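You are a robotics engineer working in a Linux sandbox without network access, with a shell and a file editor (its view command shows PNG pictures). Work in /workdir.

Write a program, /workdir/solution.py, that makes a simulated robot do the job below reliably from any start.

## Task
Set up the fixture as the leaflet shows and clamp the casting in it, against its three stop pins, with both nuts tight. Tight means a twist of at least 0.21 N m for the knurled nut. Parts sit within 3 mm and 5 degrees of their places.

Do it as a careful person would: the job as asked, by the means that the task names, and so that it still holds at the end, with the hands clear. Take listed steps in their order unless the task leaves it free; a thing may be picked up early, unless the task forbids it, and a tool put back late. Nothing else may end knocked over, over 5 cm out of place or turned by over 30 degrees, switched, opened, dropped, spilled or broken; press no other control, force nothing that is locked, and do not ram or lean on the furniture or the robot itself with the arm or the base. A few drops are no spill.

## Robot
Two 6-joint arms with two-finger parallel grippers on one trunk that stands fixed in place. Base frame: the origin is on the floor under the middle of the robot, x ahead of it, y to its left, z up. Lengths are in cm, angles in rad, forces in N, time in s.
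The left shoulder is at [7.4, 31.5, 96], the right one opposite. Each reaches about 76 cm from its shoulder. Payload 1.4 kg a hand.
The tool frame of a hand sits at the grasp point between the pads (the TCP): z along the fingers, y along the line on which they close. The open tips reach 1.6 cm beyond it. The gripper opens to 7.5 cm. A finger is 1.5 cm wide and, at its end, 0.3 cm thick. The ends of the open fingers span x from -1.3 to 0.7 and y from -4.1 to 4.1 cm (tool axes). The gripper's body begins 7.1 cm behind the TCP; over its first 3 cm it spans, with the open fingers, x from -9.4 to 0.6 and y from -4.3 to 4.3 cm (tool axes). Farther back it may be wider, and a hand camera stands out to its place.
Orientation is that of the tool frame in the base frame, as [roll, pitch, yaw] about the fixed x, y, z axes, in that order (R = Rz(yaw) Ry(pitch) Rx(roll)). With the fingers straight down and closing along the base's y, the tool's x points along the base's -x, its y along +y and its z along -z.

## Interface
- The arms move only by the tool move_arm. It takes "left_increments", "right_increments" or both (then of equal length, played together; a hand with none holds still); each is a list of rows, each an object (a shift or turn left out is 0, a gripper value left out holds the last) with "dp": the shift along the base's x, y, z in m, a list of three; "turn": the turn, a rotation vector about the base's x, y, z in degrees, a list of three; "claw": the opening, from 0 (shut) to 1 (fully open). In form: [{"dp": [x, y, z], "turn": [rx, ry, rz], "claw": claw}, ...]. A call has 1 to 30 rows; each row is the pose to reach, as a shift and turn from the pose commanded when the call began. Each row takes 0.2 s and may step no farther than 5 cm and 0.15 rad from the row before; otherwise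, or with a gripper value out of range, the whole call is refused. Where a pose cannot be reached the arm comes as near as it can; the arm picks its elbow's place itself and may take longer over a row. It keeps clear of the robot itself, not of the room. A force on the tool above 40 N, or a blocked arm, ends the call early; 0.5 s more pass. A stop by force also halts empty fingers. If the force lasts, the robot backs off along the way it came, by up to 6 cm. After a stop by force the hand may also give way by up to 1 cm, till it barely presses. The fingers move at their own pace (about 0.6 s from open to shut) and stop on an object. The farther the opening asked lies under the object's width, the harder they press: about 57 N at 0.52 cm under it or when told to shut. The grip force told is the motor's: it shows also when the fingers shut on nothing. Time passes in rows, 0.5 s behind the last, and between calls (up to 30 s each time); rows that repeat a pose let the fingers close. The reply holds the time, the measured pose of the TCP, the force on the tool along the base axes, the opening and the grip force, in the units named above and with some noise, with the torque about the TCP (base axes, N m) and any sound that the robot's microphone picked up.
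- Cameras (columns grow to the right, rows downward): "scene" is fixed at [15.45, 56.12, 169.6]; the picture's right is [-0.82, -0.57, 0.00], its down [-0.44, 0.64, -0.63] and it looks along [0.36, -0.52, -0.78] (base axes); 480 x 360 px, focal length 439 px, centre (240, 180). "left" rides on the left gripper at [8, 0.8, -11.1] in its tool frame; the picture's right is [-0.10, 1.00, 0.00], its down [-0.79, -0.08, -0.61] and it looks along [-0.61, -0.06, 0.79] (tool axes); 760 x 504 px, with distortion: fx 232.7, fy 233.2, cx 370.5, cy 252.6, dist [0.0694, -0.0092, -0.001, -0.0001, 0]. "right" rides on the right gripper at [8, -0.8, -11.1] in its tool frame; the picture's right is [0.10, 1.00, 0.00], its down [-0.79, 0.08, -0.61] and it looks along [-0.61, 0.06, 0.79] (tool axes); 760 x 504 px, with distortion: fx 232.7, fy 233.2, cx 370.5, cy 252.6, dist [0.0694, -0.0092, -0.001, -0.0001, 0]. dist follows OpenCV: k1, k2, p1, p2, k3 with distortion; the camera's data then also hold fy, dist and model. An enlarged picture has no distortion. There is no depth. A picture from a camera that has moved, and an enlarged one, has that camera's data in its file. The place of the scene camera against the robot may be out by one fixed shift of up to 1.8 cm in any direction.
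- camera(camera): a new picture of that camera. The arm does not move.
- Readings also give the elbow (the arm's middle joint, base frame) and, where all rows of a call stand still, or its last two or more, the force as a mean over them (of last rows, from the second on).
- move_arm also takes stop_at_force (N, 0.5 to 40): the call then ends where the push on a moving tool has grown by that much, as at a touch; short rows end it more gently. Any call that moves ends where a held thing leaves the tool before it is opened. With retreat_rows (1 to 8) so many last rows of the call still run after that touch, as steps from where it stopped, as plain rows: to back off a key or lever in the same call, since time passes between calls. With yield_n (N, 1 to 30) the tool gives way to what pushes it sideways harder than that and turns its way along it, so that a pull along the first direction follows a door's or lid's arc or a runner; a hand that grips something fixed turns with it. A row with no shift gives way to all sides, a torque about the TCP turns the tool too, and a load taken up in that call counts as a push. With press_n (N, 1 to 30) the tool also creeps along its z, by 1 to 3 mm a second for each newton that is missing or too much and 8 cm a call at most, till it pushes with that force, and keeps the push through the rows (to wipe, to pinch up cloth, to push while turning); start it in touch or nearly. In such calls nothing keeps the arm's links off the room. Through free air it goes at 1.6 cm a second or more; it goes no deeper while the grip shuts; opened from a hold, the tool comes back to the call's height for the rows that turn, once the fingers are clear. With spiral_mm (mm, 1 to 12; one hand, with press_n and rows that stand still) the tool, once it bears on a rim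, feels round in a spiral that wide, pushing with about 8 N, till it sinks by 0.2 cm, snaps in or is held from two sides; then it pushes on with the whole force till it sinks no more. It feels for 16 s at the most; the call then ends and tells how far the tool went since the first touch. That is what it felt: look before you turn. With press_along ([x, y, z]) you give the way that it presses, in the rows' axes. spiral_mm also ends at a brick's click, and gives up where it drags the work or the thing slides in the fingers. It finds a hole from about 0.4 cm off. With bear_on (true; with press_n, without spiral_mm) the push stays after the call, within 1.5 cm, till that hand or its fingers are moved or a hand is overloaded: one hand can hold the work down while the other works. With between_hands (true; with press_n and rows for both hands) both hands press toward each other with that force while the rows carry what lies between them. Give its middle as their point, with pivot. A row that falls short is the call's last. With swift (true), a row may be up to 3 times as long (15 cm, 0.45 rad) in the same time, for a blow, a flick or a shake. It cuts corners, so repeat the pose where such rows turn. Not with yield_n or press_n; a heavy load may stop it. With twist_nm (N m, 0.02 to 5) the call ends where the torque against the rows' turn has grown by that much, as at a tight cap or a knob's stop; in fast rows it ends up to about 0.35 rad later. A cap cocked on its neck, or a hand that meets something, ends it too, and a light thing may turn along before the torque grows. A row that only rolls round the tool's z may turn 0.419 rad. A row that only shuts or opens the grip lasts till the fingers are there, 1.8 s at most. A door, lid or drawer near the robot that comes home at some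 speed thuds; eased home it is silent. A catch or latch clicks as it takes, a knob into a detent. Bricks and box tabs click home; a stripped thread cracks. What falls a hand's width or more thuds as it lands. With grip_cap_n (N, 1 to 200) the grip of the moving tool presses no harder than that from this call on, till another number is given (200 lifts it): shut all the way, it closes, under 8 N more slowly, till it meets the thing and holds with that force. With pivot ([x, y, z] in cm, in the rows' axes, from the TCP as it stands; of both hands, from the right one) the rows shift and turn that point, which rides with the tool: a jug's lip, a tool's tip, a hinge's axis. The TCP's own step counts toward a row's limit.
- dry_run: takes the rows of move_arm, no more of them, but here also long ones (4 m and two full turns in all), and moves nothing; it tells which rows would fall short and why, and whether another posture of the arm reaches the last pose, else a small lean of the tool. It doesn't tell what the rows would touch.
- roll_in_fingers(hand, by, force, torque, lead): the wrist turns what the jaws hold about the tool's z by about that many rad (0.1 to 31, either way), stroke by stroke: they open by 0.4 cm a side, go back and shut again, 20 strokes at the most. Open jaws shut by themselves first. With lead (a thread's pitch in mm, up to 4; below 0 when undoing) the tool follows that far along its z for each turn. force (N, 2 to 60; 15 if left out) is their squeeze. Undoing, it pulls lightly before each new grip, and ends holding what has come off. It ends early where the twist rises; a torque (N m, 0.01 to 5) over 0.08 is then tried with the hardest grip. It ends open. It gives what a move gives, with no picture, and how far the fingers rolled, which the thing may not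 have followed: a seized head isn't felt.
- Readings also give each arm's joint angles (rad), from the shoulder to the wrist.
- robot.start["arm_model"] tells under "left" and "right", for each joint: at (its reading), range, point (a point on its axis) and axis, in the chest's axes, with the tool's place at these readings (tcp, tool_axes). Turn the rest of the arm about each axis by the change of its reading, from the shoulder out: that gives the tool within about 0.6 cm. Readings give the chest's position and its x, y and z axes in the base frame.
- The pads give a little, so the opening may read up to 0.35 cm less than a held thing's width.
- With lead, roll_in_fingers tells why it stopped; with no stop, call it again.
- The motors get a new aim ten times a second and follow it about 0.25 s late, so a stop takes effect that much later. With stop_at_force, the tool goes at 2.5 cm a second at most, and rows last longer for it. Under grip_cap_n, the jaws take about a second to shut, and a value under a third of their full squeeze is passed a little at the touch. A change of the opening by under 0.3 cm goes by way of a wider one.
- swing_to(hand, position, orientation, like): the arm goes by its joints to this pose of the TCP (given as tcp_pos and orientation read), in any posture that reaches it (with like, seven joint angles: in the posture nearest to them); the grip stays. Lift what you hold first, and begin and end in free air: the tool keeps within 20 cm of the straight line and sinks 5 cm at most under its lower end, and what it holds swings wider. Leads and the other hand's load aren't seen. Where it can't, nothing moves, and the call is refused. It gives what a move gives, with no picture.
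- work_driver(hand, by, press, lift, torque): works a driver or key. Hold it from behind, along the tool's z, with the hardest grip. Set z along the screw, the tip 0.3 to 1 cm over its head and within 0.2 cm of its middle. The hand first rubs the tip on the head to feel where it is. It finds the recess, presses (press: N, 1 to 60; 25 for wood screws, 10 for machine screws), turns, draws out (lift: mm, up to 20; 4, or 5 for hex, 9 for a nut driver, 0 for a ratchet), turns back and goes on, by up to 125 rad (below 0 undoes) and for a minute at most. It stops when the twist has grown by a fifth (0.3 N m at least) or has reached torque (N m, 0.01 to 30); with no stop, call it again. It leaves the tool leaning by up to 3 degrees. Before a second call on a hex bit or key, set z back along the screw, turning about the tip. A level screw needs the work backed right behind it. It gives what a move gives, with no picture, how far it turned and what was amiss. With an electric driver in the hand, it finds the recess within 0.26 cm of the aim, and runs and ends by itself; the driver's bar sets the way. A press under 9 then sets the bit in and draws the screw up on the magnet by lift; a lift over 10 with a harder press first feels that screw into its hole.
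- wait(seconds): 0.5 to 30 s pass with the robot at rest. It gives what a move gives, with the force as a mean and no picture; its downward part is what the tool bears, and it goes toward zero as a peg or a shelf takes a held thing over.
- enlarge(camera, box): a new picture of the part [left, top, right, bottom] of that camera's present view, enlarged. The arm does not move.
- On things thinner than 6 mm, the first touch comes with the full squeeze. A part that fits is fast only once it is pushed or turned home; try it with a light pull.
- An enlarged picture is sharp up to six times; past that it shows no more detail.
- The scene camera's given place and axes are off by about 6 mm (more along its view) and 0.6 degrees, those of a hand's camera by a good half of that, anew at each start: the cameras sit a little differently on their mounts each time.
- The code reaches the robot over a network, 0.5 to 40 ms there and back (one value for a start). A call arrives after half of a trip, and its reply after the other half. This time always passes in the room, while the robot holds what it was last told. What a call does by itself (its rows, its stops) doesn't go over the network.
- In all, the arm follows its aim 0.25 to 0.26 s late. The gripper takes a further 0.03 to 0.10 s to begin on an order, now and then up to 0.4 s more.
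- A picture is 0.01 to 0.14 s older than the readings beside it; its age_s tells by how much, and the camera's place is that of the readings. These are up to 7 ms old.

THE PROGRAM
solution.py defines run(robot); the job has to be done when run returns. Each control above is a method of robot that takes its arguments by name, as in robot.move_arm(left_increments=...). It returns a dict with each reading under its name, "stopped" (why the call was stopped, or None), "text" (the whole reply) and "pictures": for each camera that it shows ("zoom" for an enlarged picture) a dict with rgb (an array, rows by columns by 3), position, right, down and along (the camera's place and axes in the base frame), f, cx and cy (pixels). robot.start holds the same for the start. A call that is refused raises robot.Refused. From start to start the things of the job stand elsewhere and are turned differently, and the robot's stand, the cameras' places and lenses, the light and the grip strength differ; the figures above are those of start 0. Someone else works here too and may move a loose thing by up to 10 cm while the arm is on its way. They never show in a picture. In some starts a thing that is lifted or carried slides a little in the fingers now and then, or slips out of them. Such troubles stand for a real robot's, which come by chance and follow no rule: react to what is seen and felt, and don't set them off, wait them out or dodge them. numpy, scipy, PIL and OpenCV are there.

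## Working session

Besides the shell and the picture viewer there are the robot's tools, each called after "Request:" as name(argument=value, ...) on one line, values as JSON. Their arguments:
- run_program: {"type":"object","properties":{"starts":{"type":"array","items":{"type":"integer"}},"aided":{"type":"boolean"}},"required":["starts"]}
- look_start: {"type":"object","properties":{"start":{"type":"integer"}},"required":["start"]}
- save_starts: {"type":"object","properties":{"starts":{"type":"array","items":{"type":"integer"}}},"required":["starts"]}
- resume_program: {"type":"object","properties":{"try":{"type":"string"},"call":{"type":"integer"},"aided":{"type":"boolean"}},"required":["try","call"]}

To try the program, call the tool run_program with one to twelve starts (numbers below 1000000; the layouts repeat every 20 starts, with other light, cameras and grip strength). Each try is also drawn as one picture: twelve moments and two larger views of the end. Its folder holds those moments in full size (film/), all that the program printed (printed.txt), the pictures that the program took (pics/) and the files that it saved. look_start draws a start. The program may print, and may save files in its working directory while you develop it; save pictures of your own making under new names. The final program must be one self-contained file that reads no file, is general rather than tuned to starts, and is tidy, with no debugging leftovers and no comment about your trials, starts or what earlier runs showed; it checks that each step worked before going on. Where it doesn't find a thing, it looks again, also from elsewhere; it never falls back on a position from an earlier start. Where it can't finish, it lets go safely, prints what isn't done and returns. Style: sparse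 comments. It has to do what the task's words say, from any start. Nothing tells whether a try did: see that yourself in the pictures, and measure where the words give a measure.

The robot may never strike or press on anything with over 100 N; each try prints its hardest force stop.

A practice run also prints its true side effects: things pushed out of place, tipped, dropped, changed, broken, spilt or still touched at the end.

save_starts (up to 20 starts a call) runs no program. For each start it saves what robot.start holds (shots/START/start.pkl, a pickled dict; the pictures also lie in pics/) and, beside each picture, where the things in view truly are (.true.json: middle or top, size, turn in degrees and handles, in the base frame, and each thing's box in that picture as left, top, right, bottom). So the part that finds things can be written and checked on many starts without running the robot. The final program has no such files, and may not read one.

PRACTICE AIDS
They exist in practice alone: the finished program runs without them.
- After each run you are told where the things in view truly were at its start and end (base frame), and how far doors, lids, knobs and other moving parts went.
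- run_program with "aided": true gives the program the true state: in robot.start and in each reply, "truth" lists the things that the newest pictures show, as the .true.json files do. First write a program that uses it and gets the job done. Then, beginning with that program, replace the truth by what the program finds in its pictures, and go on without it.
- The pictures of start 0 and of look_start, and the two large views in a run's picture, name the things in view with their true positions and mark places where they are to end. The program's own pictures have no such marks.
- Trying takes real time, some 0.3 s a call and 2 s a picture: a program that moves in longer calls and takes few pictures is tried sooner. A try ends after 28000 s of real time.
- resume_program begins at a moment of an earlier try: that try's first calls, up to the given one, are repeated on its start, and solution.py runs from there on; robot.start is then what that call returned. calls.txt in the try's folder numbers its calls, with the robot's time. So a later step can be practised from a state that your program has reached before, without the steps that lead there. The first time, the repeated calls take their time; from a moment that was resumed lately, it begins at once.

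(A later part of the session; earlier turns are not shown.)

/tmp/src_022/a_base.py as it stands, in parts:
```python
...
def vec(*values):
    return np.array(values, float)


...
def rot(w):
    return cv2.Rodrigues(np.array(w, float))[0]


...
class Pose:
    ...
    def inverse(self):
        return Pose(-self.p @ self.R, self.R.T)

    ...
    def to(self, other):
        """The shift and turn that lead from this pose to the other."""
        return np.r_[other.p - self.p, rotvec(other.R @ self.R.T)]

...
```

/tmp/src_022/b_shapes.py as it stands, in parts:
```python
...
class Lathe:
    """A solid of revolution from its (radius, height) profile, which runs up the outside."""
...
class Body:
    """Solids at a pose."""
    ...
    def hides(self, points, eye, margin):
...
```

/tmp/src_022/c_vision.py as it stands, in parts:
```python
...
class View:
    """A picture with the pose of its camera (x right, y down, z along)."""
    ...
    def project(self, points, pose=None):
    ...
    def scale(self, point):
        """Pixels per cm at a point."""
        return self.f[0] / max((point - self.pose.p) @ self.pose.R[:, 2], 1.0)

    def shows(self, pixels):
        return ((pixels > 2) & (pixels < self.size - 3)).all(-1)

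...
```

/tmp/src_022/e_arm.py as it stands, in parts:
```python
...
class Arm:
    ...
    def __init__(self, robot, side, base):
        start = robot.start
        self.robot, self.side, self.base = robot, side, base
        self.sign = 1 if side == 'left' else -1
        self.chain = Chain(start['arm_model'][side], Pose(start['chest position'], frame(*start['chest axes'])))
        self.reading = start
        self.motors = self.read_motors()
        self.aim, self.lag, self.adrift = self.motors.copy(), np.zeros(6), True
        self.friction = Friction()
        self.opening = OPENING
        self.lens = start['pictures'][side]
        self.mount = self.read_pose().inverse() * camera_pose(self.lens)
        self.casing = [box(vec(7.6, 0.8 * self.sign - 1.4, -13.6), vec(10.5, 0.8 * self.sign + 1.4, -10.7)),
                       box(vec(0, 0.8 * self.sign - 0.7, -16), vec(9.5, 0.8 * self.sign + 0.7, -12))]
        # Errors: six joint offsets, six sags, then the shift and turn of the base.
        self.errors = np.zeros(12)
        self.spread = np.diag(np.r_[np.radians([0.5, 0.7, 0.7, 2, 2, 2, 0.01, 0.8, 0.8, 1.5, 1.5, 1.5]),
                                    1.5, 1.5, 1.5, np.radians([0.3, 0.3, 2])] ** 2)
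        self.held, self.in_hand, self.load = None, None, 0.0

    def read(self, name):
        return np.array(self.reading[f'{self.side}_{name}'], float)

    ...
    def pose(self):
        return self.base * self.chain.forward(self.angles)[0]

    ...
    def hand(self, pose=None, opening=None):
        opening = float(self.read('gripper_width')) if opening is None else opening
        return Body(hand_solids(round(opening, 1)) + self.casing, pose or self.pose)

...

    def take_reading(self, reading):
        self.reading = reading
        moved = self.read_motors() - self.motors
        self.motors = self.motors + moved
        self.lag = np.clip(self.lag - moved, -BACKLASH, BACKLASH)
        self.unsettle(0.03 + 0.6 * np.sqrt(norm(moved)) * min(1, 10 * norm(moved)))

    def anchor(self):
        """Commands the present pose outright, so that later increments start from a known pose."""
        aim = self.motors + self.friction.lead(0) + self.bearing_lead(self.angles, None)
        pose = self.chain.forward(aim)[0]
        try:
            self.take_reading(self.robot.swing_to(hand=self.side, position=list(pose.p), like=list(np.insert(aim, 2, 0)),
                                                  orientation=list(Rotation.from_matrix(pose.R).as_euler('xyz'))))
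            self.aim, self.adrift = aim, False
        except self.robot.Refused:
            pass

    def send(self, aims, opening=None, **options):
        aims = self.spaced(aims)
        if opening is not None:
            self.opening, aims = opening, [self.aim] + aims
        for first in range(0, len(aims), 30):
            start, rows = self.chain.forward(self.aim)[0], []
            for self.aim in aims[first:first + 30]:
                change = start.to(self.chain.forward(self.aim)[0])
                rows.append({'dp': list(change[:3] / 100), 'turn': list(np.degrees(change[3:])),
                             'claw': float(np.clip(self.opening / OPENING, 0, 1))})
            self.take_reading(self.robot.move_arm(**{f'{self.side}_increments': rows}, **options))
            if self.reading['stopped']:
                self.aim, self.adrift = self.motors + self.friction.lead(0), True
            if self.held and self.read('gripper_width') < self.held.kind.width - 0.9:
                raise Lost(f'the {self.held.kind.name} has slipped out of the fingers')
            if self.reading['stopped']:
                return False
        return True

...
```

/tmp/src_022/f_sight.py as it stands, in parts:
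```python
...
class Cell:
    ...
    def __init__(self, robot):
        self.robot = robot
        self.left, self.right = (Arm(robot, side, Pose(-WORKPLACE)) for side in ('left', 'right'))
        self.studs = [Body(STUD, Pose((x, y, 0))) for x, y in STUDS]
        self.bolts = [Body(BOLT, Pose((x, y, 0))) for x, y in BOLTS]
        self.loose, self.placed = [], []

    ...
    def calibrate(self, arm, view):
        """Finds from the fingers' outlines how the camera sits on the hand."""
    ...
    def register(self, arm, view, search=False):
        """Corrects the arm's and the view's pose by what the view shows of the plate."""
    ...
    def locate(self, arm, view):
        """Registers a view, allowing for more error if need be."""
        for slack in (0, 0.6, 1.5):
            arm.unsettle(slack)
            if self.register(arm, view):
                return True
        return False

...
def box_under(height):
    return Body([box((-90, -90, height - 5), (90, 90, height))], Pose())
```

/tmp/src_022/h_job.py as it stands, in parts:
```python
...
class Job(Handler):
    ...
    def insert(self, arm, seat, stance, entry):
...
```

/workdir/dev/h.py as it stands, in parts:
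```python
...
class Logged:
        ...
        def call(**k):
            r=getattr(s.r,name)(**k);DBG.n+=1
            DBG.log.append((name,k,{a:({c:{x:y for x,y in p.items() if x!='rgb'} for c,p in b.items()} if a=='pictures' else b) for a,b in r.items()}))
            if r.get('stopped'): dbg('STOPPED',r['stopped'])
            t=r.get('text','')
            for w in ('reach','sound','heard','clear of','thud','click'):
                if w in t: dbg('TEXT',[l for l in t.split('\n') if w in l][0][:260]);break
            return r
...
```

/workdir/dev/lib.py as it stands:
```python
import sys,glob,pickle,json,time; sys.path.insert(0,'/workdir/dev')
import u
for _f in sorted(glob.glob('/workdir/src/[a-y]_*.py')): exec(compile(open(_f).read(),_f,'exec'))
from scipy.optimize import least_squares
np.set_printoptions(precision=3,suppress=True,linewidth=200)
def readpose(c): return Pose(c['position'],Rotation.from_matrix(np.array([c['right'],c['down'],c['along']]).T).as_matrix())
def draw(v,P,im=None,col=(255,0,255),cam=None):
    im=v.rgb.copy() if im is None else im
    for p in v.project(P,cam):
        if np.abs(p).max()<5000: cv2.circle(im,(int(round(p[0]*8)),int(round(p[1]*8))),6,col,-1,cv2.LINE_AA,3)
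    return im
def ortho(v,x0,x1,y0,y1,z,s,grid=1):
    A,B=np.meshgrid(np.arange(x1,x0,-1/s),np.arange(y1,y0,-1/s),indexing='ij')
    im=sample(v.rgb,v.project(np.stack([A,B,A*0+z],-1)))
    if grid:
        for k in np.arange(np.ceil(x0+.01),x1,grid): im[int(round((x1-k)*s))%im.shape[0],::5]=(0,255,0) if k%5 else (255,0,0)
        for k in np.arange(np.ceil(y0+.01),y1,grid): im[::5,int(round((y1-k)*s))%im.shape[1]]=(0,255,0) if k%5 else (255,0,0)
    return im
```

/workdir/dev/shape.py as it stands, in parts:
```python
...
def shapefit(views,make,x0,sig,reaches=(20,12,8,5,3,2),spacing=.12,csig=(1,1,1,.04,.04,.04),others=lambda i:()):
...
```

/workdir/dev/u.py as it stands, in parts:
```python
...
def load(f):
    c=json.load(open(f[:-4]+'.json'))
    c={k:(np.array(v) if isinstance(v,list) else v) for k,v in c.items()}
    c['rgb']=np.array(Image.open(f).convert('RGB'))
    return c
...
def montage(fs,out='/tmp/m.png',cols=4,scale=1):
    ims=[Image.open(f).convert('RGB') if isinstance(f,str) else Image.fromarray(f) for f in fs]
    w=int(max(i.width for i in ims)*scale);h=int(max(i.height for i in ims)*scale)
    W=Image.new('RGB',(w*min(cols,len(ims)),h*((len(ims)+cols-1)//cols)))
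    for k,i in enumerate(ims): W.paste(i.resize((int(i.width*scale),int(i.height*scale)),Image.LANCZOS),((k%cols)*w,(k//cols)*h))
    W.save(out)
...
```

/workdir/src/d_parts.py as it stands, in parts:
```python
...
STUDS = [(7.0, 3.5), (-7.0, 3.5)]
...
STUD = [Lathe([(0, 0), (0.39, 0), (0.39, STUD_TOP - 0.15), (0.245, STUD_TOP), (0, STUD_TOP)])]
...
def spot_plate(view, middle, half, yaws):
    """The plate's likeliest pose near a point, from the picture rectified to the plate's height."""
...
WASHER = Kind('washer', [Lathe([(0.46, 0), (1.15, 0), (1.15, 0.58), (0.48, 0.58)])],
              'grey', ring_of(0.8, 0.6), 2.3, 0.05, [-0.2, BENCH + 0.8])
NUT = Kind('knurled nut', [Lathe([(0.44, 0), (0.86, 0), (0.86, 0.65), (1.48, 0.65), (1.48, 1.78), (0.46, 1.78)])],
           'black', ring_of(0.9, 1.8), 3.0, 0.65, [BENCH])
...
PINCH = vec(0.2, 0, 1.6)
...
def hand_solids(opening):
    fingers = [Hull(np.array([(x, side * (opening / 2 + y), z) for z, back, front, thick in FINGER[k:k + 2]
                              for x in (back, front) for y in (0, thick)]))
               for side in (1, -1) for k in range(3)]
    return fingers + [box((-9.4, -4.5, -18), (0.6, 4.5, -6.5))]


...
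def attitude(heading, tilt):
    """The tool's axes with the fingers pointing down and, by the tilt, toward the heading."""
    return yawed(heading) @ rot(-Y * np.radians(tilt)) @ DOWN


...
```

View /tmp/m.png

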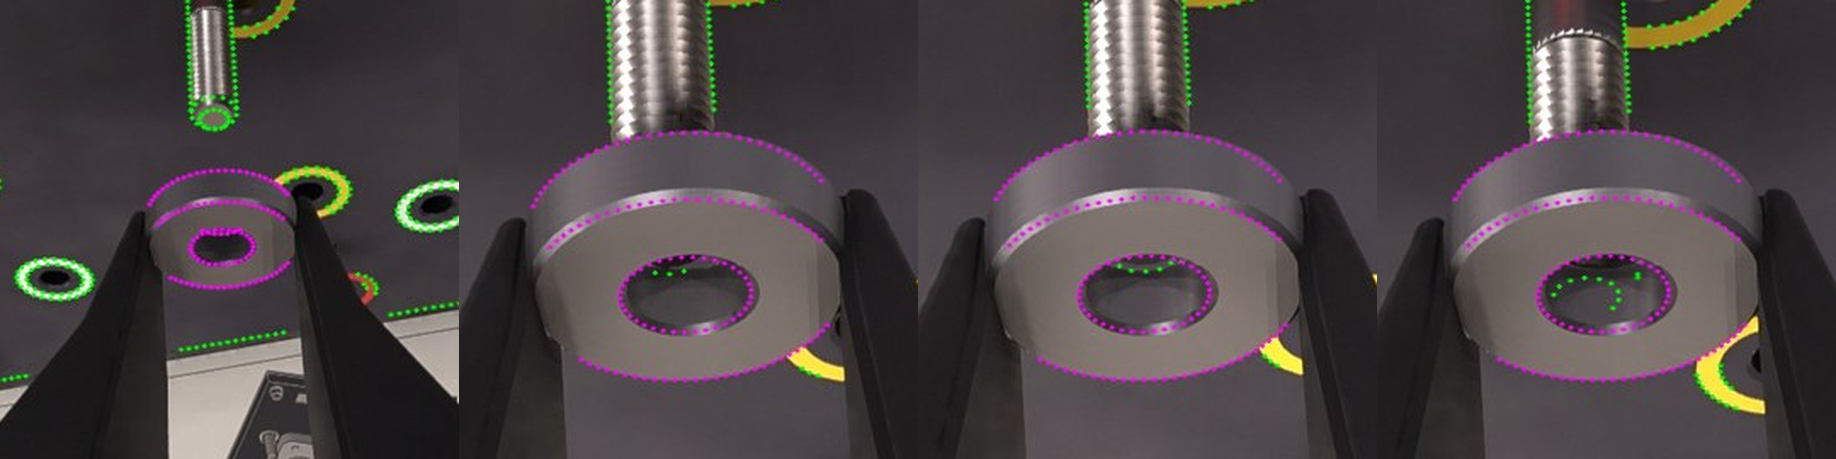

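```bash
cd /workdir; python3 - <<'E'
import json
t=json.load(open('shots/0/pics/000_scene.true.json'))
seen=set()
for x in t['things']:
    if x['name'] not in seen: print({k:v for k,v in x.items() if k!='box'})
    seen.add(x['name'])
print([k for k in t])
E
cat dev/shape.py | head -70
```

```text
{'name': 'rest pad', 'centre': [53.3, 31.7, 76.0], 'size': [1.8, 1.8, 2.8], 'yaw': -90.0, 'tilt': 0, 'foot_top_z': [74.6, 77.4]}
{'name': 'stop pin', 'centre': [58.7, 31.7, 77.3], 'size': [1.4, 1.4, 5.4], 'yaw': -90.0, 'tilt': 0, 'foot_top_z': [74.6, 80.0]}
{'name': 'heel post', 'centre': [53.3, 27.2, 77.1], 'size': [1.8, 1.8, 5.0], 'yaw': -90.0, 'tilt': 0, 'foot_top_z': [74.6, 79.6]}
{'name': 'master casting', 'centre': [46.4, -25.6, 76.3], 'size': [17.0, 10.0, 4.6], 'yaw': -85.0, 'tilt': 0, 'foot_top_z': [74.0, 78.6], 'handles': [[46.8, -30.5, 77.4]]}
{'name': 'strap clamp', 'centre': [56.1, -38.3, 76.2], 'size': [2.2, 7.7, 1.2], 'yaw': -96.0, 'tilt': 0, 'foot_top_z': [75.6, 76.8]}
{'name': 'thick washer', 'centre': [53.4, 39.5, 76.1], 'size': [2.3, 2.3, 0.6], 'yaw': -90.0, 'tilt': 0, 'foot_top_z': [75.8, 76.4]}
{'name': 'knurled nut', 'centre': [44.8, 31.2, 74.9], 'size': [3.0, 3.0, 1.8], 'yaw': -106.0, 'tilt': 0, 'foot_top_z': [74.0, 75.8]}
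['time_s', 'things']
# multi-view parametric shape fit: make(params)->list of Body
def shapefit(views,make,x0,sig,reaches=(20,12,8,5,3,2),spacing=.12,csig=(1,1,1,.04,.04,.04),others=lambda i:()):
    x0=np.array(x0,float);sig=np.array(sig,float);n=len(x0);csig=np.array(csig)
    z=np.zeros(n+6*len(views));S=np.r_[sig,np.tile(csig,len(views))]
    def cam(z,i): y=z[n+6*i:n+6*i+6]*csig; return views[i].pose.moved(y[:3],y[3:])
    for reach in reaches:
        B=make(x0+z[:n]*sig);Bs=[make(x0+(z[:n]+.02*np.eye(n)[k])*sig) for k in range(n)]
        A=[];O=[];W=[]
        for i,v in enumerate(views):
            c=cam(z,i)
            for j,b in enumerate(B):
                P,T=b.edges(c.p,spacing,[o for o in B if o is not b]+list(others(i)))
                if not len(P): continue
                P,T=b.pose(P),T@b.pose.R.T
                px,nr=image_normals(v,P,T,c);k=v.shows(px)
                if k.sum()<2: continue
                P,T,px,nr=P[k],T[k],px[k],nr[k]
                o,s=edge_offsets(v,px,nr,reach,np.zeros(len(px),bool));J=np.zeros((len(P),len(z)))
                def allp(b): return b.pose(joined(s.edges(b.pose.inverse()(c.p),spacing) for s in b.solids)[0])
                from scipy.spatial import cKDTree
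                for m in range(n):
                    Q=allp(Bs[m][j]);Q=Q[cKDTree(Q).query(P)[1]];d=Q-P;d-=T*(d*T).sum(1)[:,None];d[np.linalg.norm(d,axis=1)>.1*sig[m]+.004]=0
                    J[:,m]=((v.project(P+d,c)-px)*nr).sum(1)/.02
                for m in range(6):
                    z2=z.copy();z2[n+6*i+m]+=1e-3;J[:,n+6*i+m]=((v.project(P,cam(z2,i))-px)*nr).sum(1)*1e3
                A.append(J);O.append(o);W.append(np.clip((s-.004)/.02,0,1))
        A=np.vstack(A);O=np.concatenate(O);W=np.concatenate(W);d=np.zeros(len(z));no=max(reach/4,.5)
        for w in (4,2,1,1):
            ww=W/(1+((O-A@d)/(w*no))**2)**2/(3*no)**2;N=A.T@(A*ww[:,None])+np.eye(len(z));d=np.linalg.solve(N,A.T@(ww*O)-z)
        z+=d
    print('x',x0+z[:n]*sig,'\nsd',np.sqrt(np.diag(np.linalg.inv(N)))[:n]*sig,'med',np.median(np.abs(O-A@d)))
    B=make(x0+z[:n]*sig);ims=[]
    for i,v in enumerate(views):
        c=cam(z,i);print(' cam',z[n+6*i:n+6*i+3]*csig[:3],np.degrees(z[n+6*i+3:n+6*i+6]*csig[3:]));v.pose=c
        ims.append(overlay(v,B,spacing))
    return x0+z[:n]*sig,ims
def overlay(v,B,spacing=.12):
    im=v.rgb.copy()
    for b in B: draw(v,b.pose(b.edges(v.pose.p,spacing,[o for o in B if o is not b])[0]),im)
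    return im
def pnp(v,P,px):
    P=np.array(P,float);px=np.array(px,float);p0=v.pose
    r=least_squares(lambda y:np.r_[(v.project(P,p0.moved(y[:3],y[3:]))-px).ravel(),y[:3]*.5,y[3:]*20],np.zeros(6));v.pose=p0.moved(r.x[:3],r.x[3:]);print('pnp',r.x,np.abs(r.fun).max())
def V(f): c=u.load(f); return View(c,readpose(c))
```

```bash
cd /workdir; python3 - <<'E'
import re
p='src/e_arm.py';s=open(p).read()
s=s.replace("""        self.held, self.in_hand, self.load = None, None, 0.0
""","""        self.held, self.in_hand, self.load = None, None, 0.0
        self.other = None
""")
s=s.replace("""    def take_reading(self, reading):
""","""    def call(self, control, **arguments):
        \"\"\"Works a control. Both arms take the readings, as an arm at rest creeps.\"\"\"
        reading = getattr(self.robot, control)(**arguments)
        self.take_reading(reading)
        self.other.take_reading(reading)

    def take_reading(self, reading):
""")
s=s.replace("""            self.take_reading(self.robot.swing_to(hand=self.side, position=list(pose.p), like=list(np.insert(aim, 2, 0)),
                                                  orientation=list(Rotation.from_matrix(pose.R).as_euler('xyz'))))
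""","""            self.call('swing_to', hand=self.side, position=list(pose.p), like=list(np.insert(aim, 2, 0)),
                      orientation=list(Rotation.from_matrix(pose.R).as_euler('xyz')))
""")
s=s.replace("self.take_reading(self.robot.move_arm(**{f'{self.side}_increments': rows}, **options))","self.call('move_arm', **{f'{self.side}_increments': rows}, **options)")
open(p,'w').write(s)
p='src/f_sight.py';s=open(p).read()
s=s.replace("""        self.studs = [Body(STUD""","""        self.left.other, self.right.other = self.right, self.left
        self.studs = [Body(STUD""")
open(p,'w').write(s)
E
cat > dev/walk.py <<'E'
# walks a log: exec after lib.py.  for n,arm,view in walk(dir): ...   (W.c is the Job)
import os
from PIL import Image
class W: pass
def walk(d,upto=10**9):
    start,log=pickle.load(open(d+'/log.pkl','rb'))
    pics=sorted((f for f in glob.glob(d+'/pics/*.png') if '/000_' not in f),key=lambda f:int(os.path.basename(f).split('_')[0]))
    pics=pics[len(pics)-sum(len(l[2].get('pictures') or ()) for l in log):]
    class R: pass
    R.start=start;c=W.c=Job(R);W.log=log
    for n,(name,k,r) in enumerate(log[:upto],1):
        if 't' in r: c.left.take_reading(r);c.right.take_reading(r)
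        for cam,p in (r.get('pictures') or {}).items():
            f=pics.pop(0)
            if k.get('camera') in('left','right'):
                arm=getattr(c,k['camera'])
                yield n,arm,(lambda f=f,p=p,arm=arm:View(dict(p,rgb=np.array(Image.open(f).convert('RGB'))),arm.pose*arm.mount))
def setup(n,arm,mk,seen={}):
    """the first three pictures of an arm: calibrate, find the plate, register"""
    c=W.c;k=seen[id(arm)]=seen.get(id(arm),0)+1
    if k==1: c.calibrate(arm,mk())
    elif k==2: arm.base=spot_plate(mk(),vec(0,0,0),12,range(-180,180,5))[1].inverse()*arm.base
    elif k==3: c.register(arm,mk(),True)
    return k<=3
E
cat > /tmp/a1.py <<'E'
exec(open('/workdir/dev/lib.py').read());exec(open('/workdir/dev/walk.py').read());exec(open('/workdir/dev/shape.py').read())
d=sys.argv[1];out={}
for n,arm,mk in walk(d):
    c=W.c
    if setup(n,arm,mk): continue
    if n in (22,24): continue
    v=mk()
    if arm is c.right and n>25: c.placed=[c.left.hand()]
    p=arm.pose;r=c.locate(arm,v);c.placed=[]
    if n<50: print(n,arm.side,r,p.to(arm.pose)*vec(1,1,1,57,57,57))
    out[n]=(arm.side,v.pose.p,v.pose.R,c.left.pose.p,c.left.pose.R,v.rgb,v.f,v.centre)
pickle.dump(out,open('/tmp/v_%s.pkl'%d[-1],'wb'))
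E
python3 /tmp/a1.py runs/024_start3 & python3 /tmp/a1.py runs/024_start0 > /tmp/o0; wait; cat /tmp/o0
```

```text
17 left True [ 0.09   0.096  0.171 -0.162 -0.168  0.195]
18 left True [ 0.002  0.006 -0.002 -0.002  0.006 -0.002]
20 right True [ 0.154 -0.364  0.263  0.098  0.087  0.057]
29 left True [-0.156  0.017 -0.009  0.266 -0.138 -0.034]
30 right True [-0.049  0.028 -0.02   0.041  0.078  0.075]
32 left True [ 0.034  0.03   0.044  0.082 -0.092  0.033]
33 right True [-0.002  0.006  0.004  0.017 -0.01   0.021]
37 left True [-0.053  0.022 -0.066  0.024  0.174  0.013]
38 right True [ 0.002  0.001  0.001  0.004 -0.014  0.011]
41 left True [ 0.026 -0.008  0.019 -0.042 -0.048  0.038]
42 right True [-0.002  0.001 -0.005  0.001 -0.006  0.015]
44 left True [ 0.028  0.013  0.024  0.035 -0.067 -0.014]
45 right True [ 0.002  0.001 -0.     0.003 -0.009  0.008]
48 left True [-0.026 -0.004 -0.032  0.076  0.031 -0.023]
49 right True [ 0.003 -0.004 -0.004 -0.007 -0.007 -0.002]
17 left True [-1.178 -0.429  0.469 -1.119 -0.777  0.147]
18 left True [ 0.001  0.017 -0.007 -0.002  0.018  0.003]
20 right True [-1.227  0.258  0.344  0.799 -2.645 -0.952]
29 left True [ 0.245  0.377 -0.162  0.761  0.007 -0.315]
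30 right True [ 0.034 -0.037  0.002  0.007  0.022 -0.071]
32 left True [ 0.034  0.057  0.022  0.005 -0.004 -0.082]
33 right True [ 0.01  -0.007 -0.002  0.013 -0.006  0.009]
43 left True [-0.035 -0.025 -0.029 -0.045  0.081 -0.058]
44 right True [-0.007 -0.001 -0.012  0.021  0.03   0.025]
46 left True [ 0.022  0.019  0.007  0.009 -0.037  0.043]
47 right True [ 0.006 -0.006 -0.003  0.009  0.006  0.001]
49 left True [ 0.018 -0.005  0.025 -0.022 -0.056 -0.019]
```

```bash
cd /workdir; cat > /tmp/a2.py <<'E'
exec(open('/workdir/dev/lib.py').read());exec(open('/workdir/dev/shape.py').read())
def mkv(e,tool=False):
    v=View(dict(rgb=e[5],f=e[6][0],fy=e[6][1],cx=e[7][0]+.5,cy=e[7][1]+.5),Pose(e[1],e[2]))
    if tool: v.pose=Pose(e[3],e[4]).inverse()*v.pose
    return v
O={k:pickle.load(open(f'/tmp/v_{k}.pkl','rb')) for k in '03'}
ims=[]
for k,(x,y) in (('3',STUDS[1]),('0',STUDS[0])):
    vs=[mkv(O[k][n]) for n in (18,29,30)]
    mk=lambda p:[Body([Lathe([(0,0),(p[2],0),(p[2],p[3]-p[4]),(p[5],p[3]),(0,p[3])])],Pose((p[0],p[1],0)))]
    p,im=shapefit(vs,mk,[x,y,.39,6.35,.15,.245],[.05,.05,.03,.1,.05,.05],reaches=(5,3,2,2),spacing=.05,csig=(.005,.005,.005,1e-4,1e-4,1e-4),others=lambda i:[box_under(4.5)])
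    for v,i in zip(vs,im):
        a,b=v.project(vec(x,y,6)).astype(int);ims.append(cv2.resize(np.hstack([v.rgb[max(b-50,0):b+50,a-40:a+40],i[max(b-50,0):b+50,a-40:a+40]]),None,fx=3.5,fy=3.5,interpolation=cv2.INTER_CUBIC))
u.montage(ims,cols=3)
E
python3 /tmp/a2.py
```

```text
x [-6.987  3.508  0.381  6.309  0.176  0.248] 
sd [0.007 0.007 0.003 0.016 0.019 0.017] med 0.3067194798697398
 cam [0. 0. 0.] [0. 0. 0.]
 cam [0. 0. 0.] [-0. -0.  0.]
 cam [-0. -0. -0.] [-0.  0.  0.]
x [6.943 3.523 0.339 6.346 0.147 0.234] 
sd [0.007 0.008 0.004 0.028 0.029 0.033] med 0.3469790706527487
 cam [-0. -0. -0.] [-0.  0. -0.]
 cam [ 0.  0. -0.] [0. 0. 0.]
 cam [ 0.001 -0.     0.   ] [ 0.    -0.    -0.001]Traceback (most recent call last):
  File "/tmp/a2.py", line 13, in <module>
    a,b=v.project(vec(x,y,6)).astype(int);ims.append(cv2.resize(np.hstack([v.rgb[max(b-50,0):b+50,a-40:a+40],i[max(b-50,0):b+50,a-40:a+40]]),None,fx=3.5,fy=3.5,interpolation=cv2.INTER_CUBIC))
                                                     ~~~~~~~~~~^^^^^^^^^^^^^^^^^^^^^^^^^^^^^^^^^^^^^^^^^^^^^^^^^^^^^^^^^^^^^^^^^^^^^^^^^^^^^^^^^^^^^^^^^^^^^^^^^^^^^^^^^^^^^^^^^^^^^^^^^^^^^^^
cv2.error: OpenCV(4.12.0) /io/opencv/modules/imgproc/src/resize.cpp:4208: error: (-215:Assertion failed) !ssize.empty() in function 'resize'
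```

View /tmp/m.png

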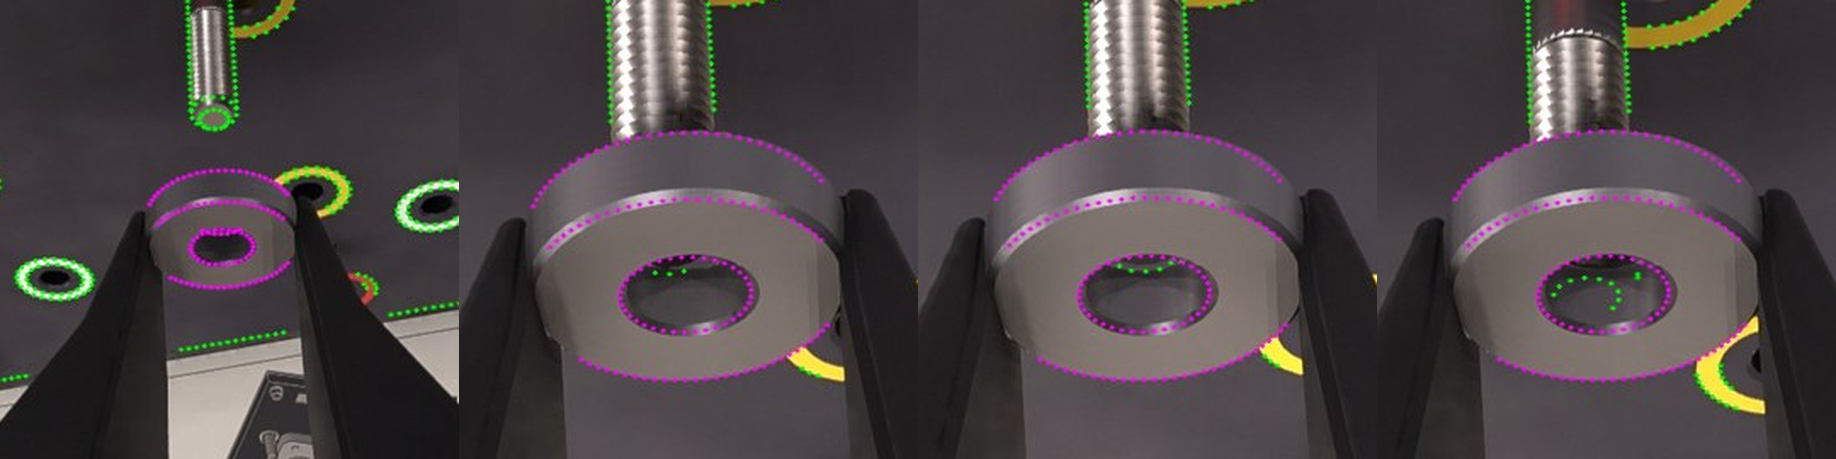

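```bash
cd /workdir; cat > /tmp/a3.py <<'E'
exec(open('/tmp/a2.py').read().split('ims=[]')[0])
ims=[]
def crop(v,i,p,h=70):
    a,b=v.project(p).astype(int);s=int(v.scale(p)*1.9);im=np.pad(i,((200,200),(200,200),(0,0)))[b+200-s:b+200+s,a+200-s:a+200+s]
    return cv2.resize(im,(440,440),interpolation=cv2.INTER_CUBIC)
for k,ns,tilt in (('3',(32,41,30,42),23),('0',(32,46,30,47),44)):
    vs=[mkv(O[k][n],True) for n in ns]
    R0=attitude(0,tilt).T
    hand=Body(hand_solids(2.2 if k=='3' else 2.9),Pose())
    if k=='3':
        g=WASHER.grip
        def mk(p): return [Body([Lathe([(p[9],0),(p[5]-p[7],0),(p[5],p[7]),(p[5],p[6]-p[7]),(p[5]-p[7],p[6]),(p[9],p[6]),(p[8],p[6]-(p[9]-p[8])),(p[8],p[9]-p[8])])],Pose(PINCH-R0@(g*Z)+p[:3],rot([p[3],p[4],0])@R0))]
        x0=[0,0,0,0,0,1.15,.6,.05,.46,.51];sg=[.15,.08,.15,.02,.02,.01,.01,.02,.03,.03]
    else:
        g=NUT.grip
        def mk(p): return [Body([Lathe([(0.44,0),(p[7],0),(p[7],p[8]),(p[5],p[8]),(p[5],p[6]),(p[9],p[6])])],Pose(PINCH-R0@(g*Z)+p[:3]+vec(-.0,0,.2),rot([p[3],p[4],0])@R0))]
        x0=[0,0,0,0,0,1.48,1.8,.86,.65,.46];sg=[.25,.08,.25,.02,.02,.02,.02,.05,.05,.03]
    p,im=shapefit(vs,mk,x0,sg,reaches=(14,10,7,5,3,2,2),spacing=.1,csig=(.02,.02,.02,2e-4,2e-4,2e-4),others=lambda i:[hand])
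    b=mk(p)[0]
    ims+=[crop(v,i,b.pose.p) for v,i in zip(vs,im)]
    for n in sorted(O[k]):
        if n in (45,58,68,81,97,113,126,138,141,144,160,175,178) and k=='3' or n in (50,73,92,98,116,129,146,149,152) and k=='0':
            e=O[k][n];print(n,(Pose(e[3],e[4])*b.pose).p-vec(*STUDS[k=='3'],6.35))
u.montage(ims,cols=4)
E
python3 /tmp/a3.py
```

```text
x [ 0.077 -0.021 -0.052  0.014 -0.02   1.167  0.608  0.059  0.504  0.505] 
sd [0.013 0.006 0.018 0.004 0.003 0.004 0.004 0.002 0.006 0.003] med 0.37516971364556706
 cam [-0.002  0.002  0.004] [-0.  0. -0.]
 cam [-0.002  0.002  0.003] [-0.  0. -0.]
 cam [ 0.006 -0.001 -0.002] [-0.     0.    -0.001]
 cam [-0.001 -0.001  0.005] [ 0.001 -0.     0.   ]
45 [ 0.125  0.109 -0.291]
58 [-0.006  0.473 -0.268]
68 [-0.373  0.114 -0.183]
81 [-0.248 -0.091 -0.232]
97 [-0.053  0.119 -0.327]
113 [-0.028  0.152 -0.178]
126 [-0.339  0.108 -0.29 ]
138 [-0.145  0.048 -0.106]
141 [-0.344  0.168 -0.198]
144 [-0.339  0.231 -0.338]
160 [-0.302  0.171 -0.332]
175 [ 0.011 -0.07   0.166]
178 [-0.237  0.114 -0.333]
x [-0.212 -0.05   0.102  0.018 -0.01   1.472  1.778  0.871  0.6    0.468] 
sd [0.013 0.015 0.016 0.004 0.003 0.005 0.007 0.008 0.009 0.014] med 0.3567926605242653
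 cam [ 0.002  0.001 -0.001] [-0.  0.  0.]
 cam [ 0.003  0.001 -0.003] [-0.  0. -0.]
 cam [-0.001 -0.001  0.008] [ 0.002 -0.     0.   ]
 cam [-0.003  0.002 -0.005] [-0.001  0.     0.001]
50 [ 0.272 -0.136 -0.144]
73 [ 0.314  0.369 -0.165]
92 [-0.148  0.102 -0.251]
98 [-0.055  0.004 -0.816]
116 [-0.136 -0.005 -0.337]
129 [ 0.194 -0.036 -0.158]
146 [-0.053  0.146 -0.187]
149 [-0.07   0.116 -0.256]
152 [-0.091  0.014 -0.762]
```

View /tmp/m.png

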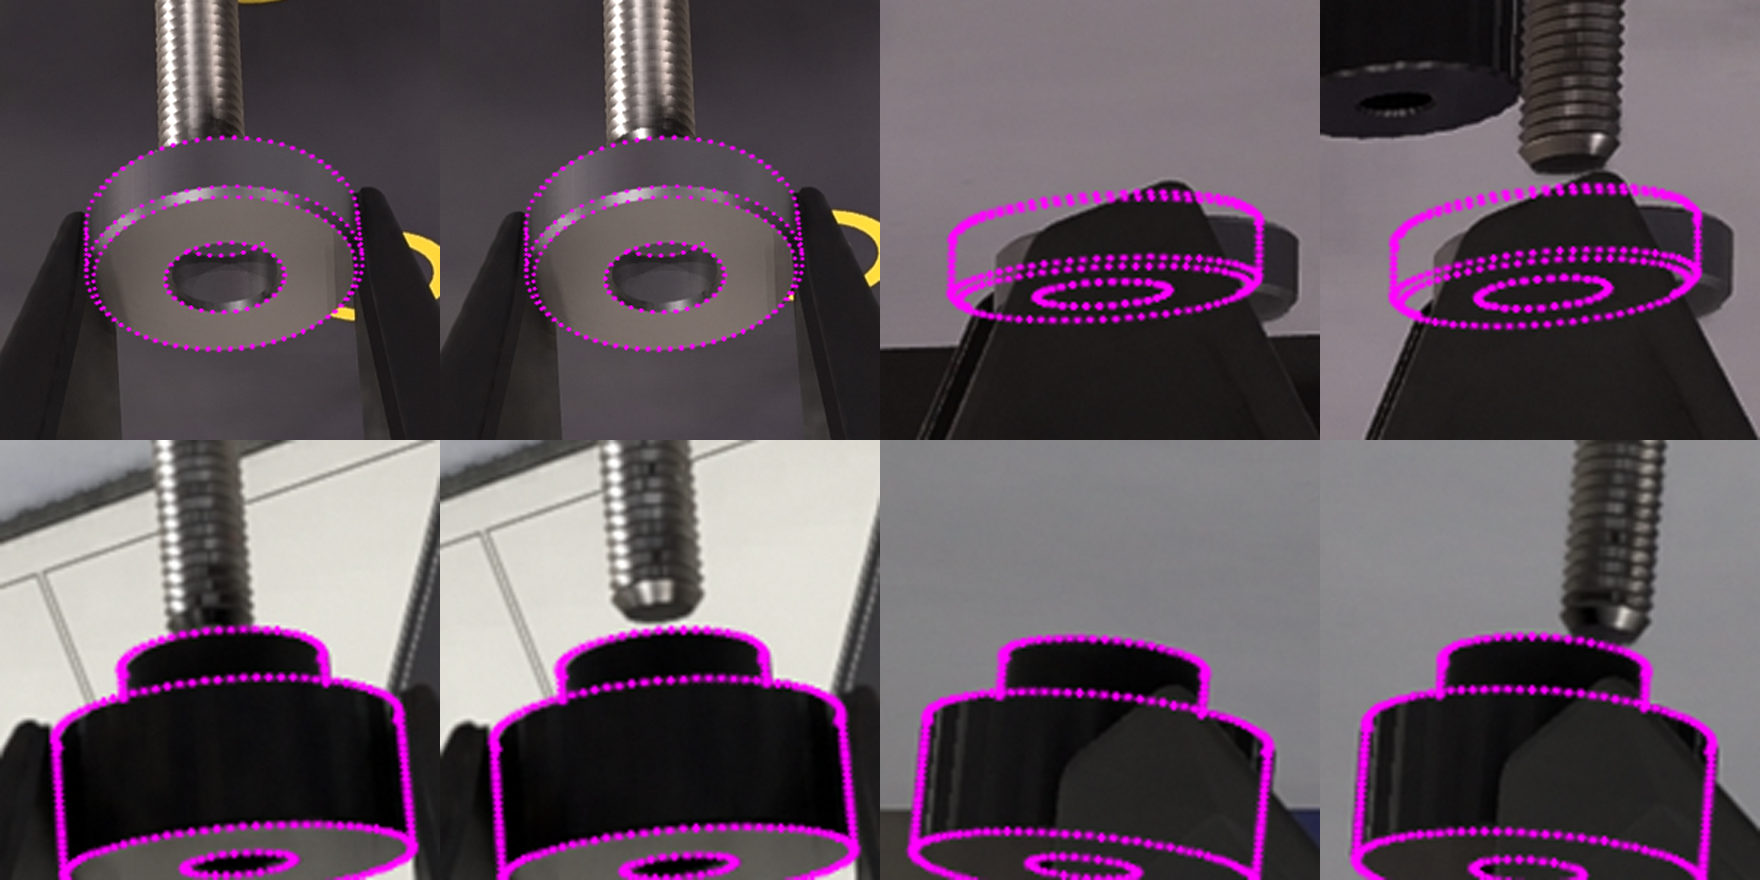

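```bash
cd /workdir; sed -i "s/x0=\[0,0,0,0,0,1.15,.6,.05,.46,.51\];sg=\[.15,.08,.15,.02,.02,.01,.01,.02,.03,.03\]/x0=[.25,-.02,-.34,.014,-.02,1.14,.595,.058,.44,.495];sg=[.15,.08,.15,.02,.02,.02,.01,.02,.01,.03]/; s/reaches=(14,10,7,5,3,2,2)/reaches=(4,3,3,2,2)/; s/for k,ns,tilt in (.*/for k,ns,tilt in (('3',(32,41,30,42,29,57,58,55),23),):/" /tmp/a3.py; python3 /tmp/a3.py | grep -v cam
```

```text
x [ 0.281 -0.011 -0.346  0.014 -0.017  1.143  0.598  0.059  0.435  0.494] 
sd [0.009 0.01  0.01  0.002 0.002 0.002 0.003 0.002 0.003 0.002] med 0.21360591303686152
45 [-0.168  0.169 -0.095]
58 [-0.301  0.532 -0.074]
68 [-0.667  0.176  0.012]
81 [-0.542 -0.028 -0.037]
97 [-0.346  0.18  -0.131]
113 [-0.322  0.213  0.017]
126 [-0.631  0.169 -0.093]
138 [-0.439  0.112  0.089]
141 [-0.636  0.229 -0.   ]
144 [-0.631  0.291 -0.139]
160 [-0.594  0.231 -0.133]
175 [-0.284 -0.008  0.359]
178 [-0.529  0.175 -0.136]
```

View /tmp/m.png

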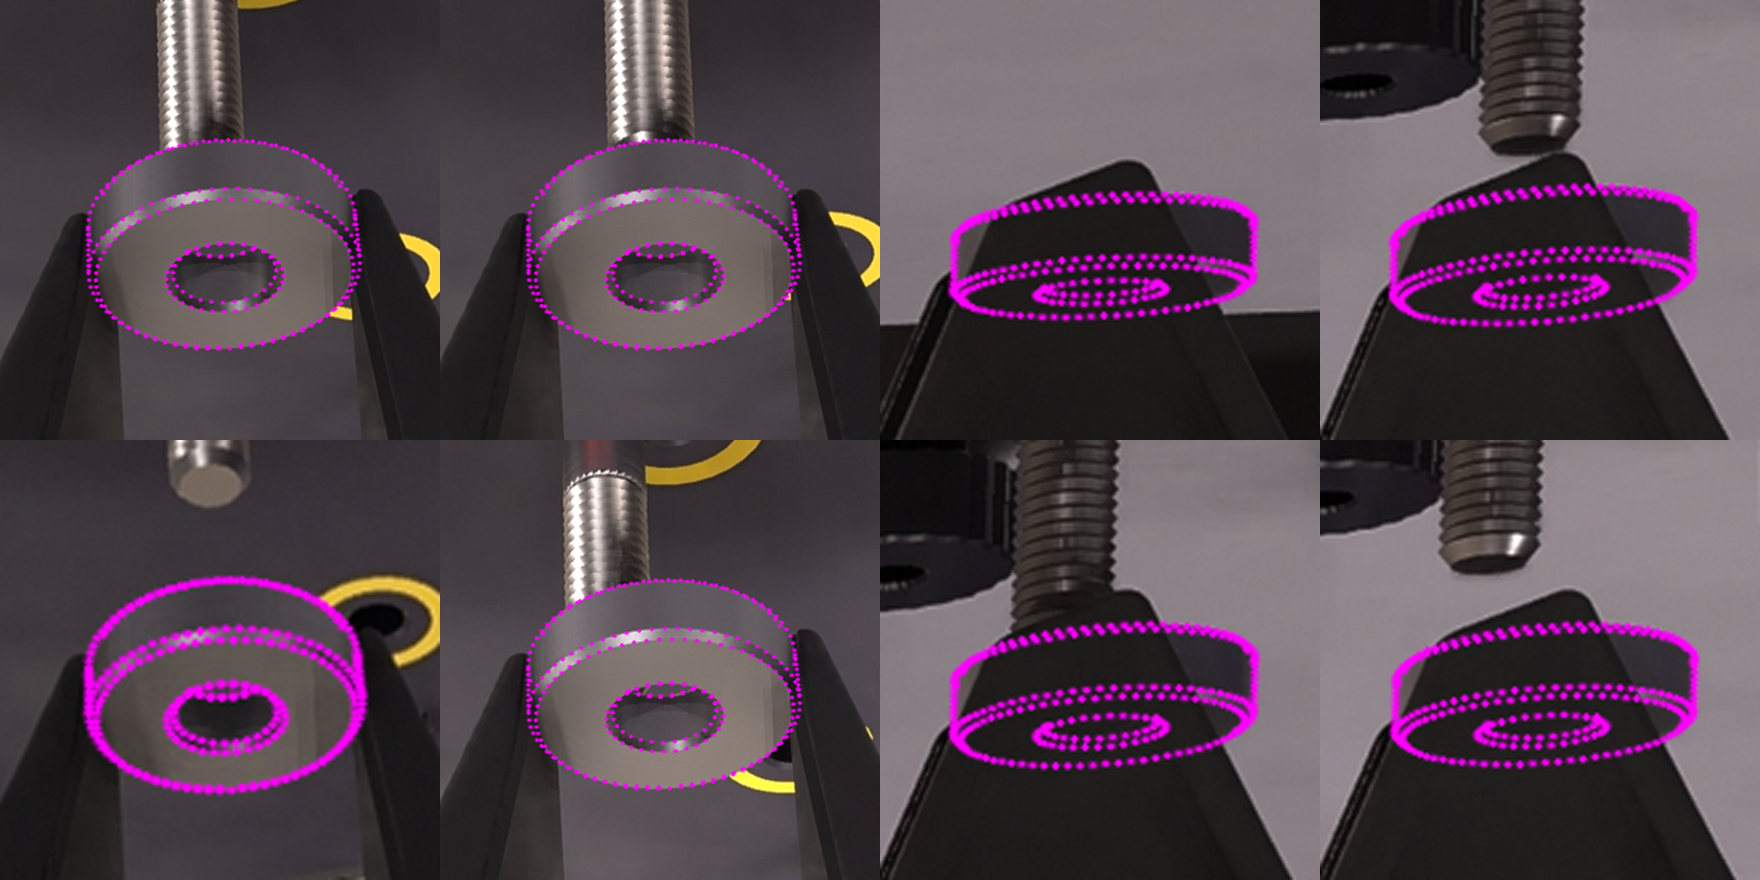

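```bash
cd /workdir; for r in 022_start4 022_start6; do echo $r; grep -e PLAN -e ' lift ' -e INSPECT runs/$r/dbg.txt | sed -E 's/^[0-9]+ //; s/PLAN ([a-z ]+) \[[^]]*\] (\[[^]]*\]).* (h[-0-9]+ t[0-9]+) o[^h]*$/\n\1 \2 \3:/; s/  lift //; s/INSPECT [a-z ]+(True|False).*(\[.{17}).*/ => \1 \2/' | tr '\n' ' ' | sed -E 's/(rest pad|stop pin|heel post|strap|washer|casting) \[/\n\1 [/g' | cut -c1-330; echo; done
```

```text
022_start4
 
rest pad [ 3.90  3.50  0.00] h-13 t32: 1.28 [-0.27  0.18] 1.07 [-0.17  0.07] 1.2 [-0.03  0.02] 1.2 [-0.03  0.02] 0.74 [-0.19  0.11] 0.74 [-0.19  0.11] -0.02 [-0.01 -0.01]  => True [-0.01  0.02 -0.03  
rest pad [ 0.00 -6.00  0.00] h-38 t29: 0.81 [-0.06  0.07] 0.81 [-0.06  0.07] -0.08 [-0.03  0.03]  => True [-0.02  0.02 -0.02  
rest pad [-3.90  3.50  0.00] h-17 t17: 0.76 [ 0.07 -0.08] 0.76 [ 0.07 -0.08] 0.66 [ 0.04 -0.07] 0.63 [ 0.04 -0.09]  => True [-0.01 -0.03 -0.07  
stop pin [ 5.79 -5.50  0.00] h-49 t41: 0.59 [-0.09  0.09] 0.59 [-0.09  0.09] -0.09 [-0.06  0.05]  => True [ 0.01 -0.03  0.02  
stop pin [ 5.79  7.20  0.00] h-39 t29: 1.23 [-0.04 -0.00] 0.63 [ 0.00 -0.11] -0.15 [ 0.04 -0.07]  => True [ 0.04 -0.11 -0.12  
stop pin [-2.00 -9.28  0.00] h-41 t32: 0.39 [-0.03  0.04] 0.39 [-0.03  0.04] 0.06 [-0.01 -0.06]  => True [ 0.02 -0.03  0.01  
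heel post [ 9.80  3.50  0.00] h-10 t41: 0.63 [-0.02  0.01] 0.63 [-0.02  0.01] -0.09 [ 0.01 -0.02]  => True [-0.03 -0.01 -0.00  
heel post [-9.80  3.50  0.00] h-6 t32: 1.23 [-0.14  0.11] 1.05 [ 0.04 -0.07] 1.09 [ 0.10 -0.02] 1.09 [ 0.10 -0.02] 1.44 [ 0.01 -0.06] 1.46 [ 0.05 -0.17] 1.52 [ 0.06 -0.17] 1.29 [ 0.41 -0.24] 1.1 [-0.08 -0.04] 0.71 [-0.06 -0.05] 0.2 [ 0.02 -0.04]  => True [-0.04  0.01  0.00  
casting [-0.57 -4.30  1.38] h0 t23:  => True [ 0.00 -0.04 -0.07  
strap [-9.00 -6.00  0.00] h-50 t20:  
strap [ 7.00  3.50  2.96] h0 t38: 2.18 [ 0.01  0.01] 2.18 [ 0.01  0.01] -0.14 [ 0.14 -0.01]  => True [ 0.10 -0.01 -0.05  
strap [-9.00 -6.00  0.00] h110 t26:  
strap [-7.00  3.50  2.96] h0 t17: 2.95 [ 0.01  0.08] 2.28 [ 0.03  0.04] -0.12 [ 0.07  0.02]  => True [-0.10  0.07  0.11  
washer [ 7.00  3.50  4.16] h-27 t35: 1.73 [-0.09  0.19] 1.73 [-0.09  0.19] -0.01 [-0.09  0.10]  => True [-0.07  0.07 -0.19  
washer [-7.00  3.50  4.16] h-79 t23: 1.55 [-0.20  0.34] 1.55 [-0.20  0.34] 1.42 [-0.01  0.20] 1.46 [-0.03  0.12]  => False [ 0.04  0.02  0.96 0.61 [-0.03 -0.06] 0.62 [ 0.02 -0.04] 0.55 [-0.09  0.02]  => False [-0.03  0.04 -0.07  => False [ 0.00 -0.05 -0.08  => False [-0.02 -0.01 -0.02  => False [-0.03  0.00  0.02  => False [-0.0

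022_start6
 
rest pad [ 3.90  3.50  0.00] h-13 t32: 1.12 [-0.17 -0.00] 0.64 [-0.13 -0.03] -0.06 [-0.05  0.01]  => True [-0.02  0.02 -0.01  
rest pad [ 0.00 -6.00  0.00] h-38 t32: 0.31 [-0.08  0.08] 0.31 [-0.08  0.08] -0.08 [-0.08  0.05]  => True [-0.04  0.03 -0.01  
rest pad [-3.90  3.50  0.00] h-17 t17: 0.93 [ 0.08 -0.03] 0.93 [ 0.08 -0.03] 0.39 [ 0.12 -0.05] 0.37 [ 0.08 -0.13]  => True [-0.02 -0.02 -0.04  
stop pin [ 5.79 -5.50  0.00] h-49 t44: 0.45 [-0.12  0.09] 0.45 [-0.12  0.09] -0.07 [-0.12  0.07]  => True [ 0.04 -0.06 -0.00  
stop pin [ 5.79  7.20  0.00] h-9 t29: 1.22 [-0.16  0.09] 1.07 [-0.03  0.06] 1.14 [ 0.08 -0.06] 1.14 [ 0.08 -0.06] 0.51 [-0.11  0.05] 0.51 [-0.11  0.05] -0.12 [ 0.13 -0.02]  => True [ 0.13 -0.00 -0.06  
stop pin [-2.00 -9.28  0.00] h-41 t35: 1.09 [ 0.01  0.04] 0.41 [ 0.05  0.08] 0.16 [ 0.04  0.00]  => True [ 0.04 -0.04 -0.01  
heel post [ 9.80  3.50  0.00] h-10 t44: 1.18 [-0.09 -0.17] 1.2 [-0.02 -0.13] 1.28 [ 0.06 -0.17] 1.28 [ 0.06 -0.17] 0.88 [ 0.18 -0.03] 0.88 [ 0.18 -0.03] 0.43 [ 0.37 -0.09] 0.43 [ 0.42 -0.03]  => True [ 0.03 -0.02 -0.04  
heel post [-9.80  3.50  0.00] h-5 t32: 1.13 [ 0.04 -0.03] 0.68 [ 0.03 -0.06] 0.22 [ 0.08 -0.01]  => True [ 0.03 -0.01 -0.06  
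casting [-0.57 -4.30  1.38] h0 t17:  => True [-0.13  0.11  0.05  
strap [-9.00 -6.00  0.00] h-50 t17:  
strap [ 7.00  3.50  2.96] h0 t38: 3.05 [-0.23  0.17] 2.27 [-0.05 -0.01] -0.15 [ 0.10 -0.01]  => True [ 0.16 -0.00 -0.12  
strap [-9.00 -6.00  0.00] h110 t11:  
strap [-7.00  3.50  2.96] h0 t17: 2.43 [-0.01  0.11] 2.43 [-0.01  0.11] -0.04 [-0.06  0.01]  => True [-0.03  0.03  0.04  
washer [ 7.00  3.50  4.16] h-26 t38: 1.75 [ 0.06 -0.01] 1.12 [ 0.02 -0.08] 0.08 [ 0.14  0.03]  => True [-0.01 -0.00 -0.03  
washer [-7.00  3.50  4.16] h-78 t23: 1.77 [-0.19  0.06] 1.74 [-0.19 -0.03] 1.8 [-0.11 -0.01] 1.8 [-0.11 -0.01] 1.98 [ 0.05  0.18] 1.99 [ 0.03  0.14] 2.02 [-0.02  0.19] 1.77 [ 0.04 -0.18] 1.48 [-0.03 -0.02] 1.48 [-0.03 -0.02] -0.11 [-0.01 -0.40]  => True [-0.01 -0.04  0.11 0.67 [ 0.04  0.02] 0.7 [ 0.05  0.06] 0.59 [-0.08 -0.03]  
```

```bash
cd /workdir; cat > /tmp/a4.py <<'E'
exec(open('/tmp/a2.py').read().split('ims=[]')[0])
ims=[]
for sx,sy in itertools.product((1,-1),(1,-1)):
    x,y=10.4*sx,10.9*sy
    vs=[mkv(O[k][n]) for k in '03' for n in (17,18,20,29,30,32)]
    vs=[v for v in vs if v.shows(v.project(vec(x,y,.4)+np.mgrid[-1:2:2,-1:2:2,0:1].reshape(3,-1).T)).all() and not Body(hand_solids(3),Pose(O['0'][29][3])).hides(vec(x,y,.4)[None],v.pose.p,0)[0]]
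    mk=lambda p:[Body([Lathe([(0,0),(p[2],0),(p[2],p[3]),(0,p[3])])],Pose((p[0],p[1],0)))]
    p,im=shapefit(vs,mk,[x,y,.7,.8],[.1,.1,.1,.1],reaches=(5,3,2,2),spacing=.08,csig=(.005,.005,.005,1e-4,1e-4,1e-4))
    for v,i in sorted(zip(vs,im),key=lambda t:-t[0].scale(vec(x,y,0)))[:3]:
        P=vec(x,y,.4);a,b=v.project(P).astype(int);s=int(v.scale(P)*1.5);f=lambda i:cv2.resize(np.pad(i,((200,200),(200,200),(0,0)))[b+200-s:b+200+s,a+200-s:a+200+s],(280,280),interpolation=cv2.INTER_CUBIC)
        ims.append(np.hstack([np.uint8(255*(f(v.rgb)/255)**.6),f(i)]))
u.montage(ims,cols=3)
E
python3 /tmp/a4.py | grep -v cam
```

```text
x [10.472 10.886  0.731  0.885] 
sd [0.019 0.009 0.007 0.02 ] med 0.6504713582787333
x [ 10.474 -10.987   0.646   0.868] 
sd [0.007 0.008 0.004 0.01 ] med 0.3512751143187225
x [-10.447  10.872   0.679   0.879] 
sd [0.011 0.041 0.009 0.018] med 0.8398916097301223Traceback (most recent call last):
  File "/tmp/a4.py", line 8, in <module>
    p,im=shapefit(vs,mk,[x,y,.7,.8],[.1,.1,.1,.1],reaches=(5,3,2,2),spacing=.08,csig=(.005,.005,.005,1e-4,1e-4,1e-4))
         ~~~~~~~~^^^^^^^^^^^^^^^^^^^^^^^^^^^^^^^^^^^^^^^^^^^^^^^^^^^^^^^^^^^^^^^^^^^^^^^^^^^^^^^^^^^^^^^^^^^^^^^^^^^^
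  File "<string>", line 27, in shapefit
    return _nx.concatenate(arrs, 0, dtype=dtype, casting=casting)
           ~~~~~~~~~~~~~~~^^^^^^^^^^^^^^^^^^^^^^^^^^^^^^^^^^^^^^^
ValueError: need at least one array to concatenate
```

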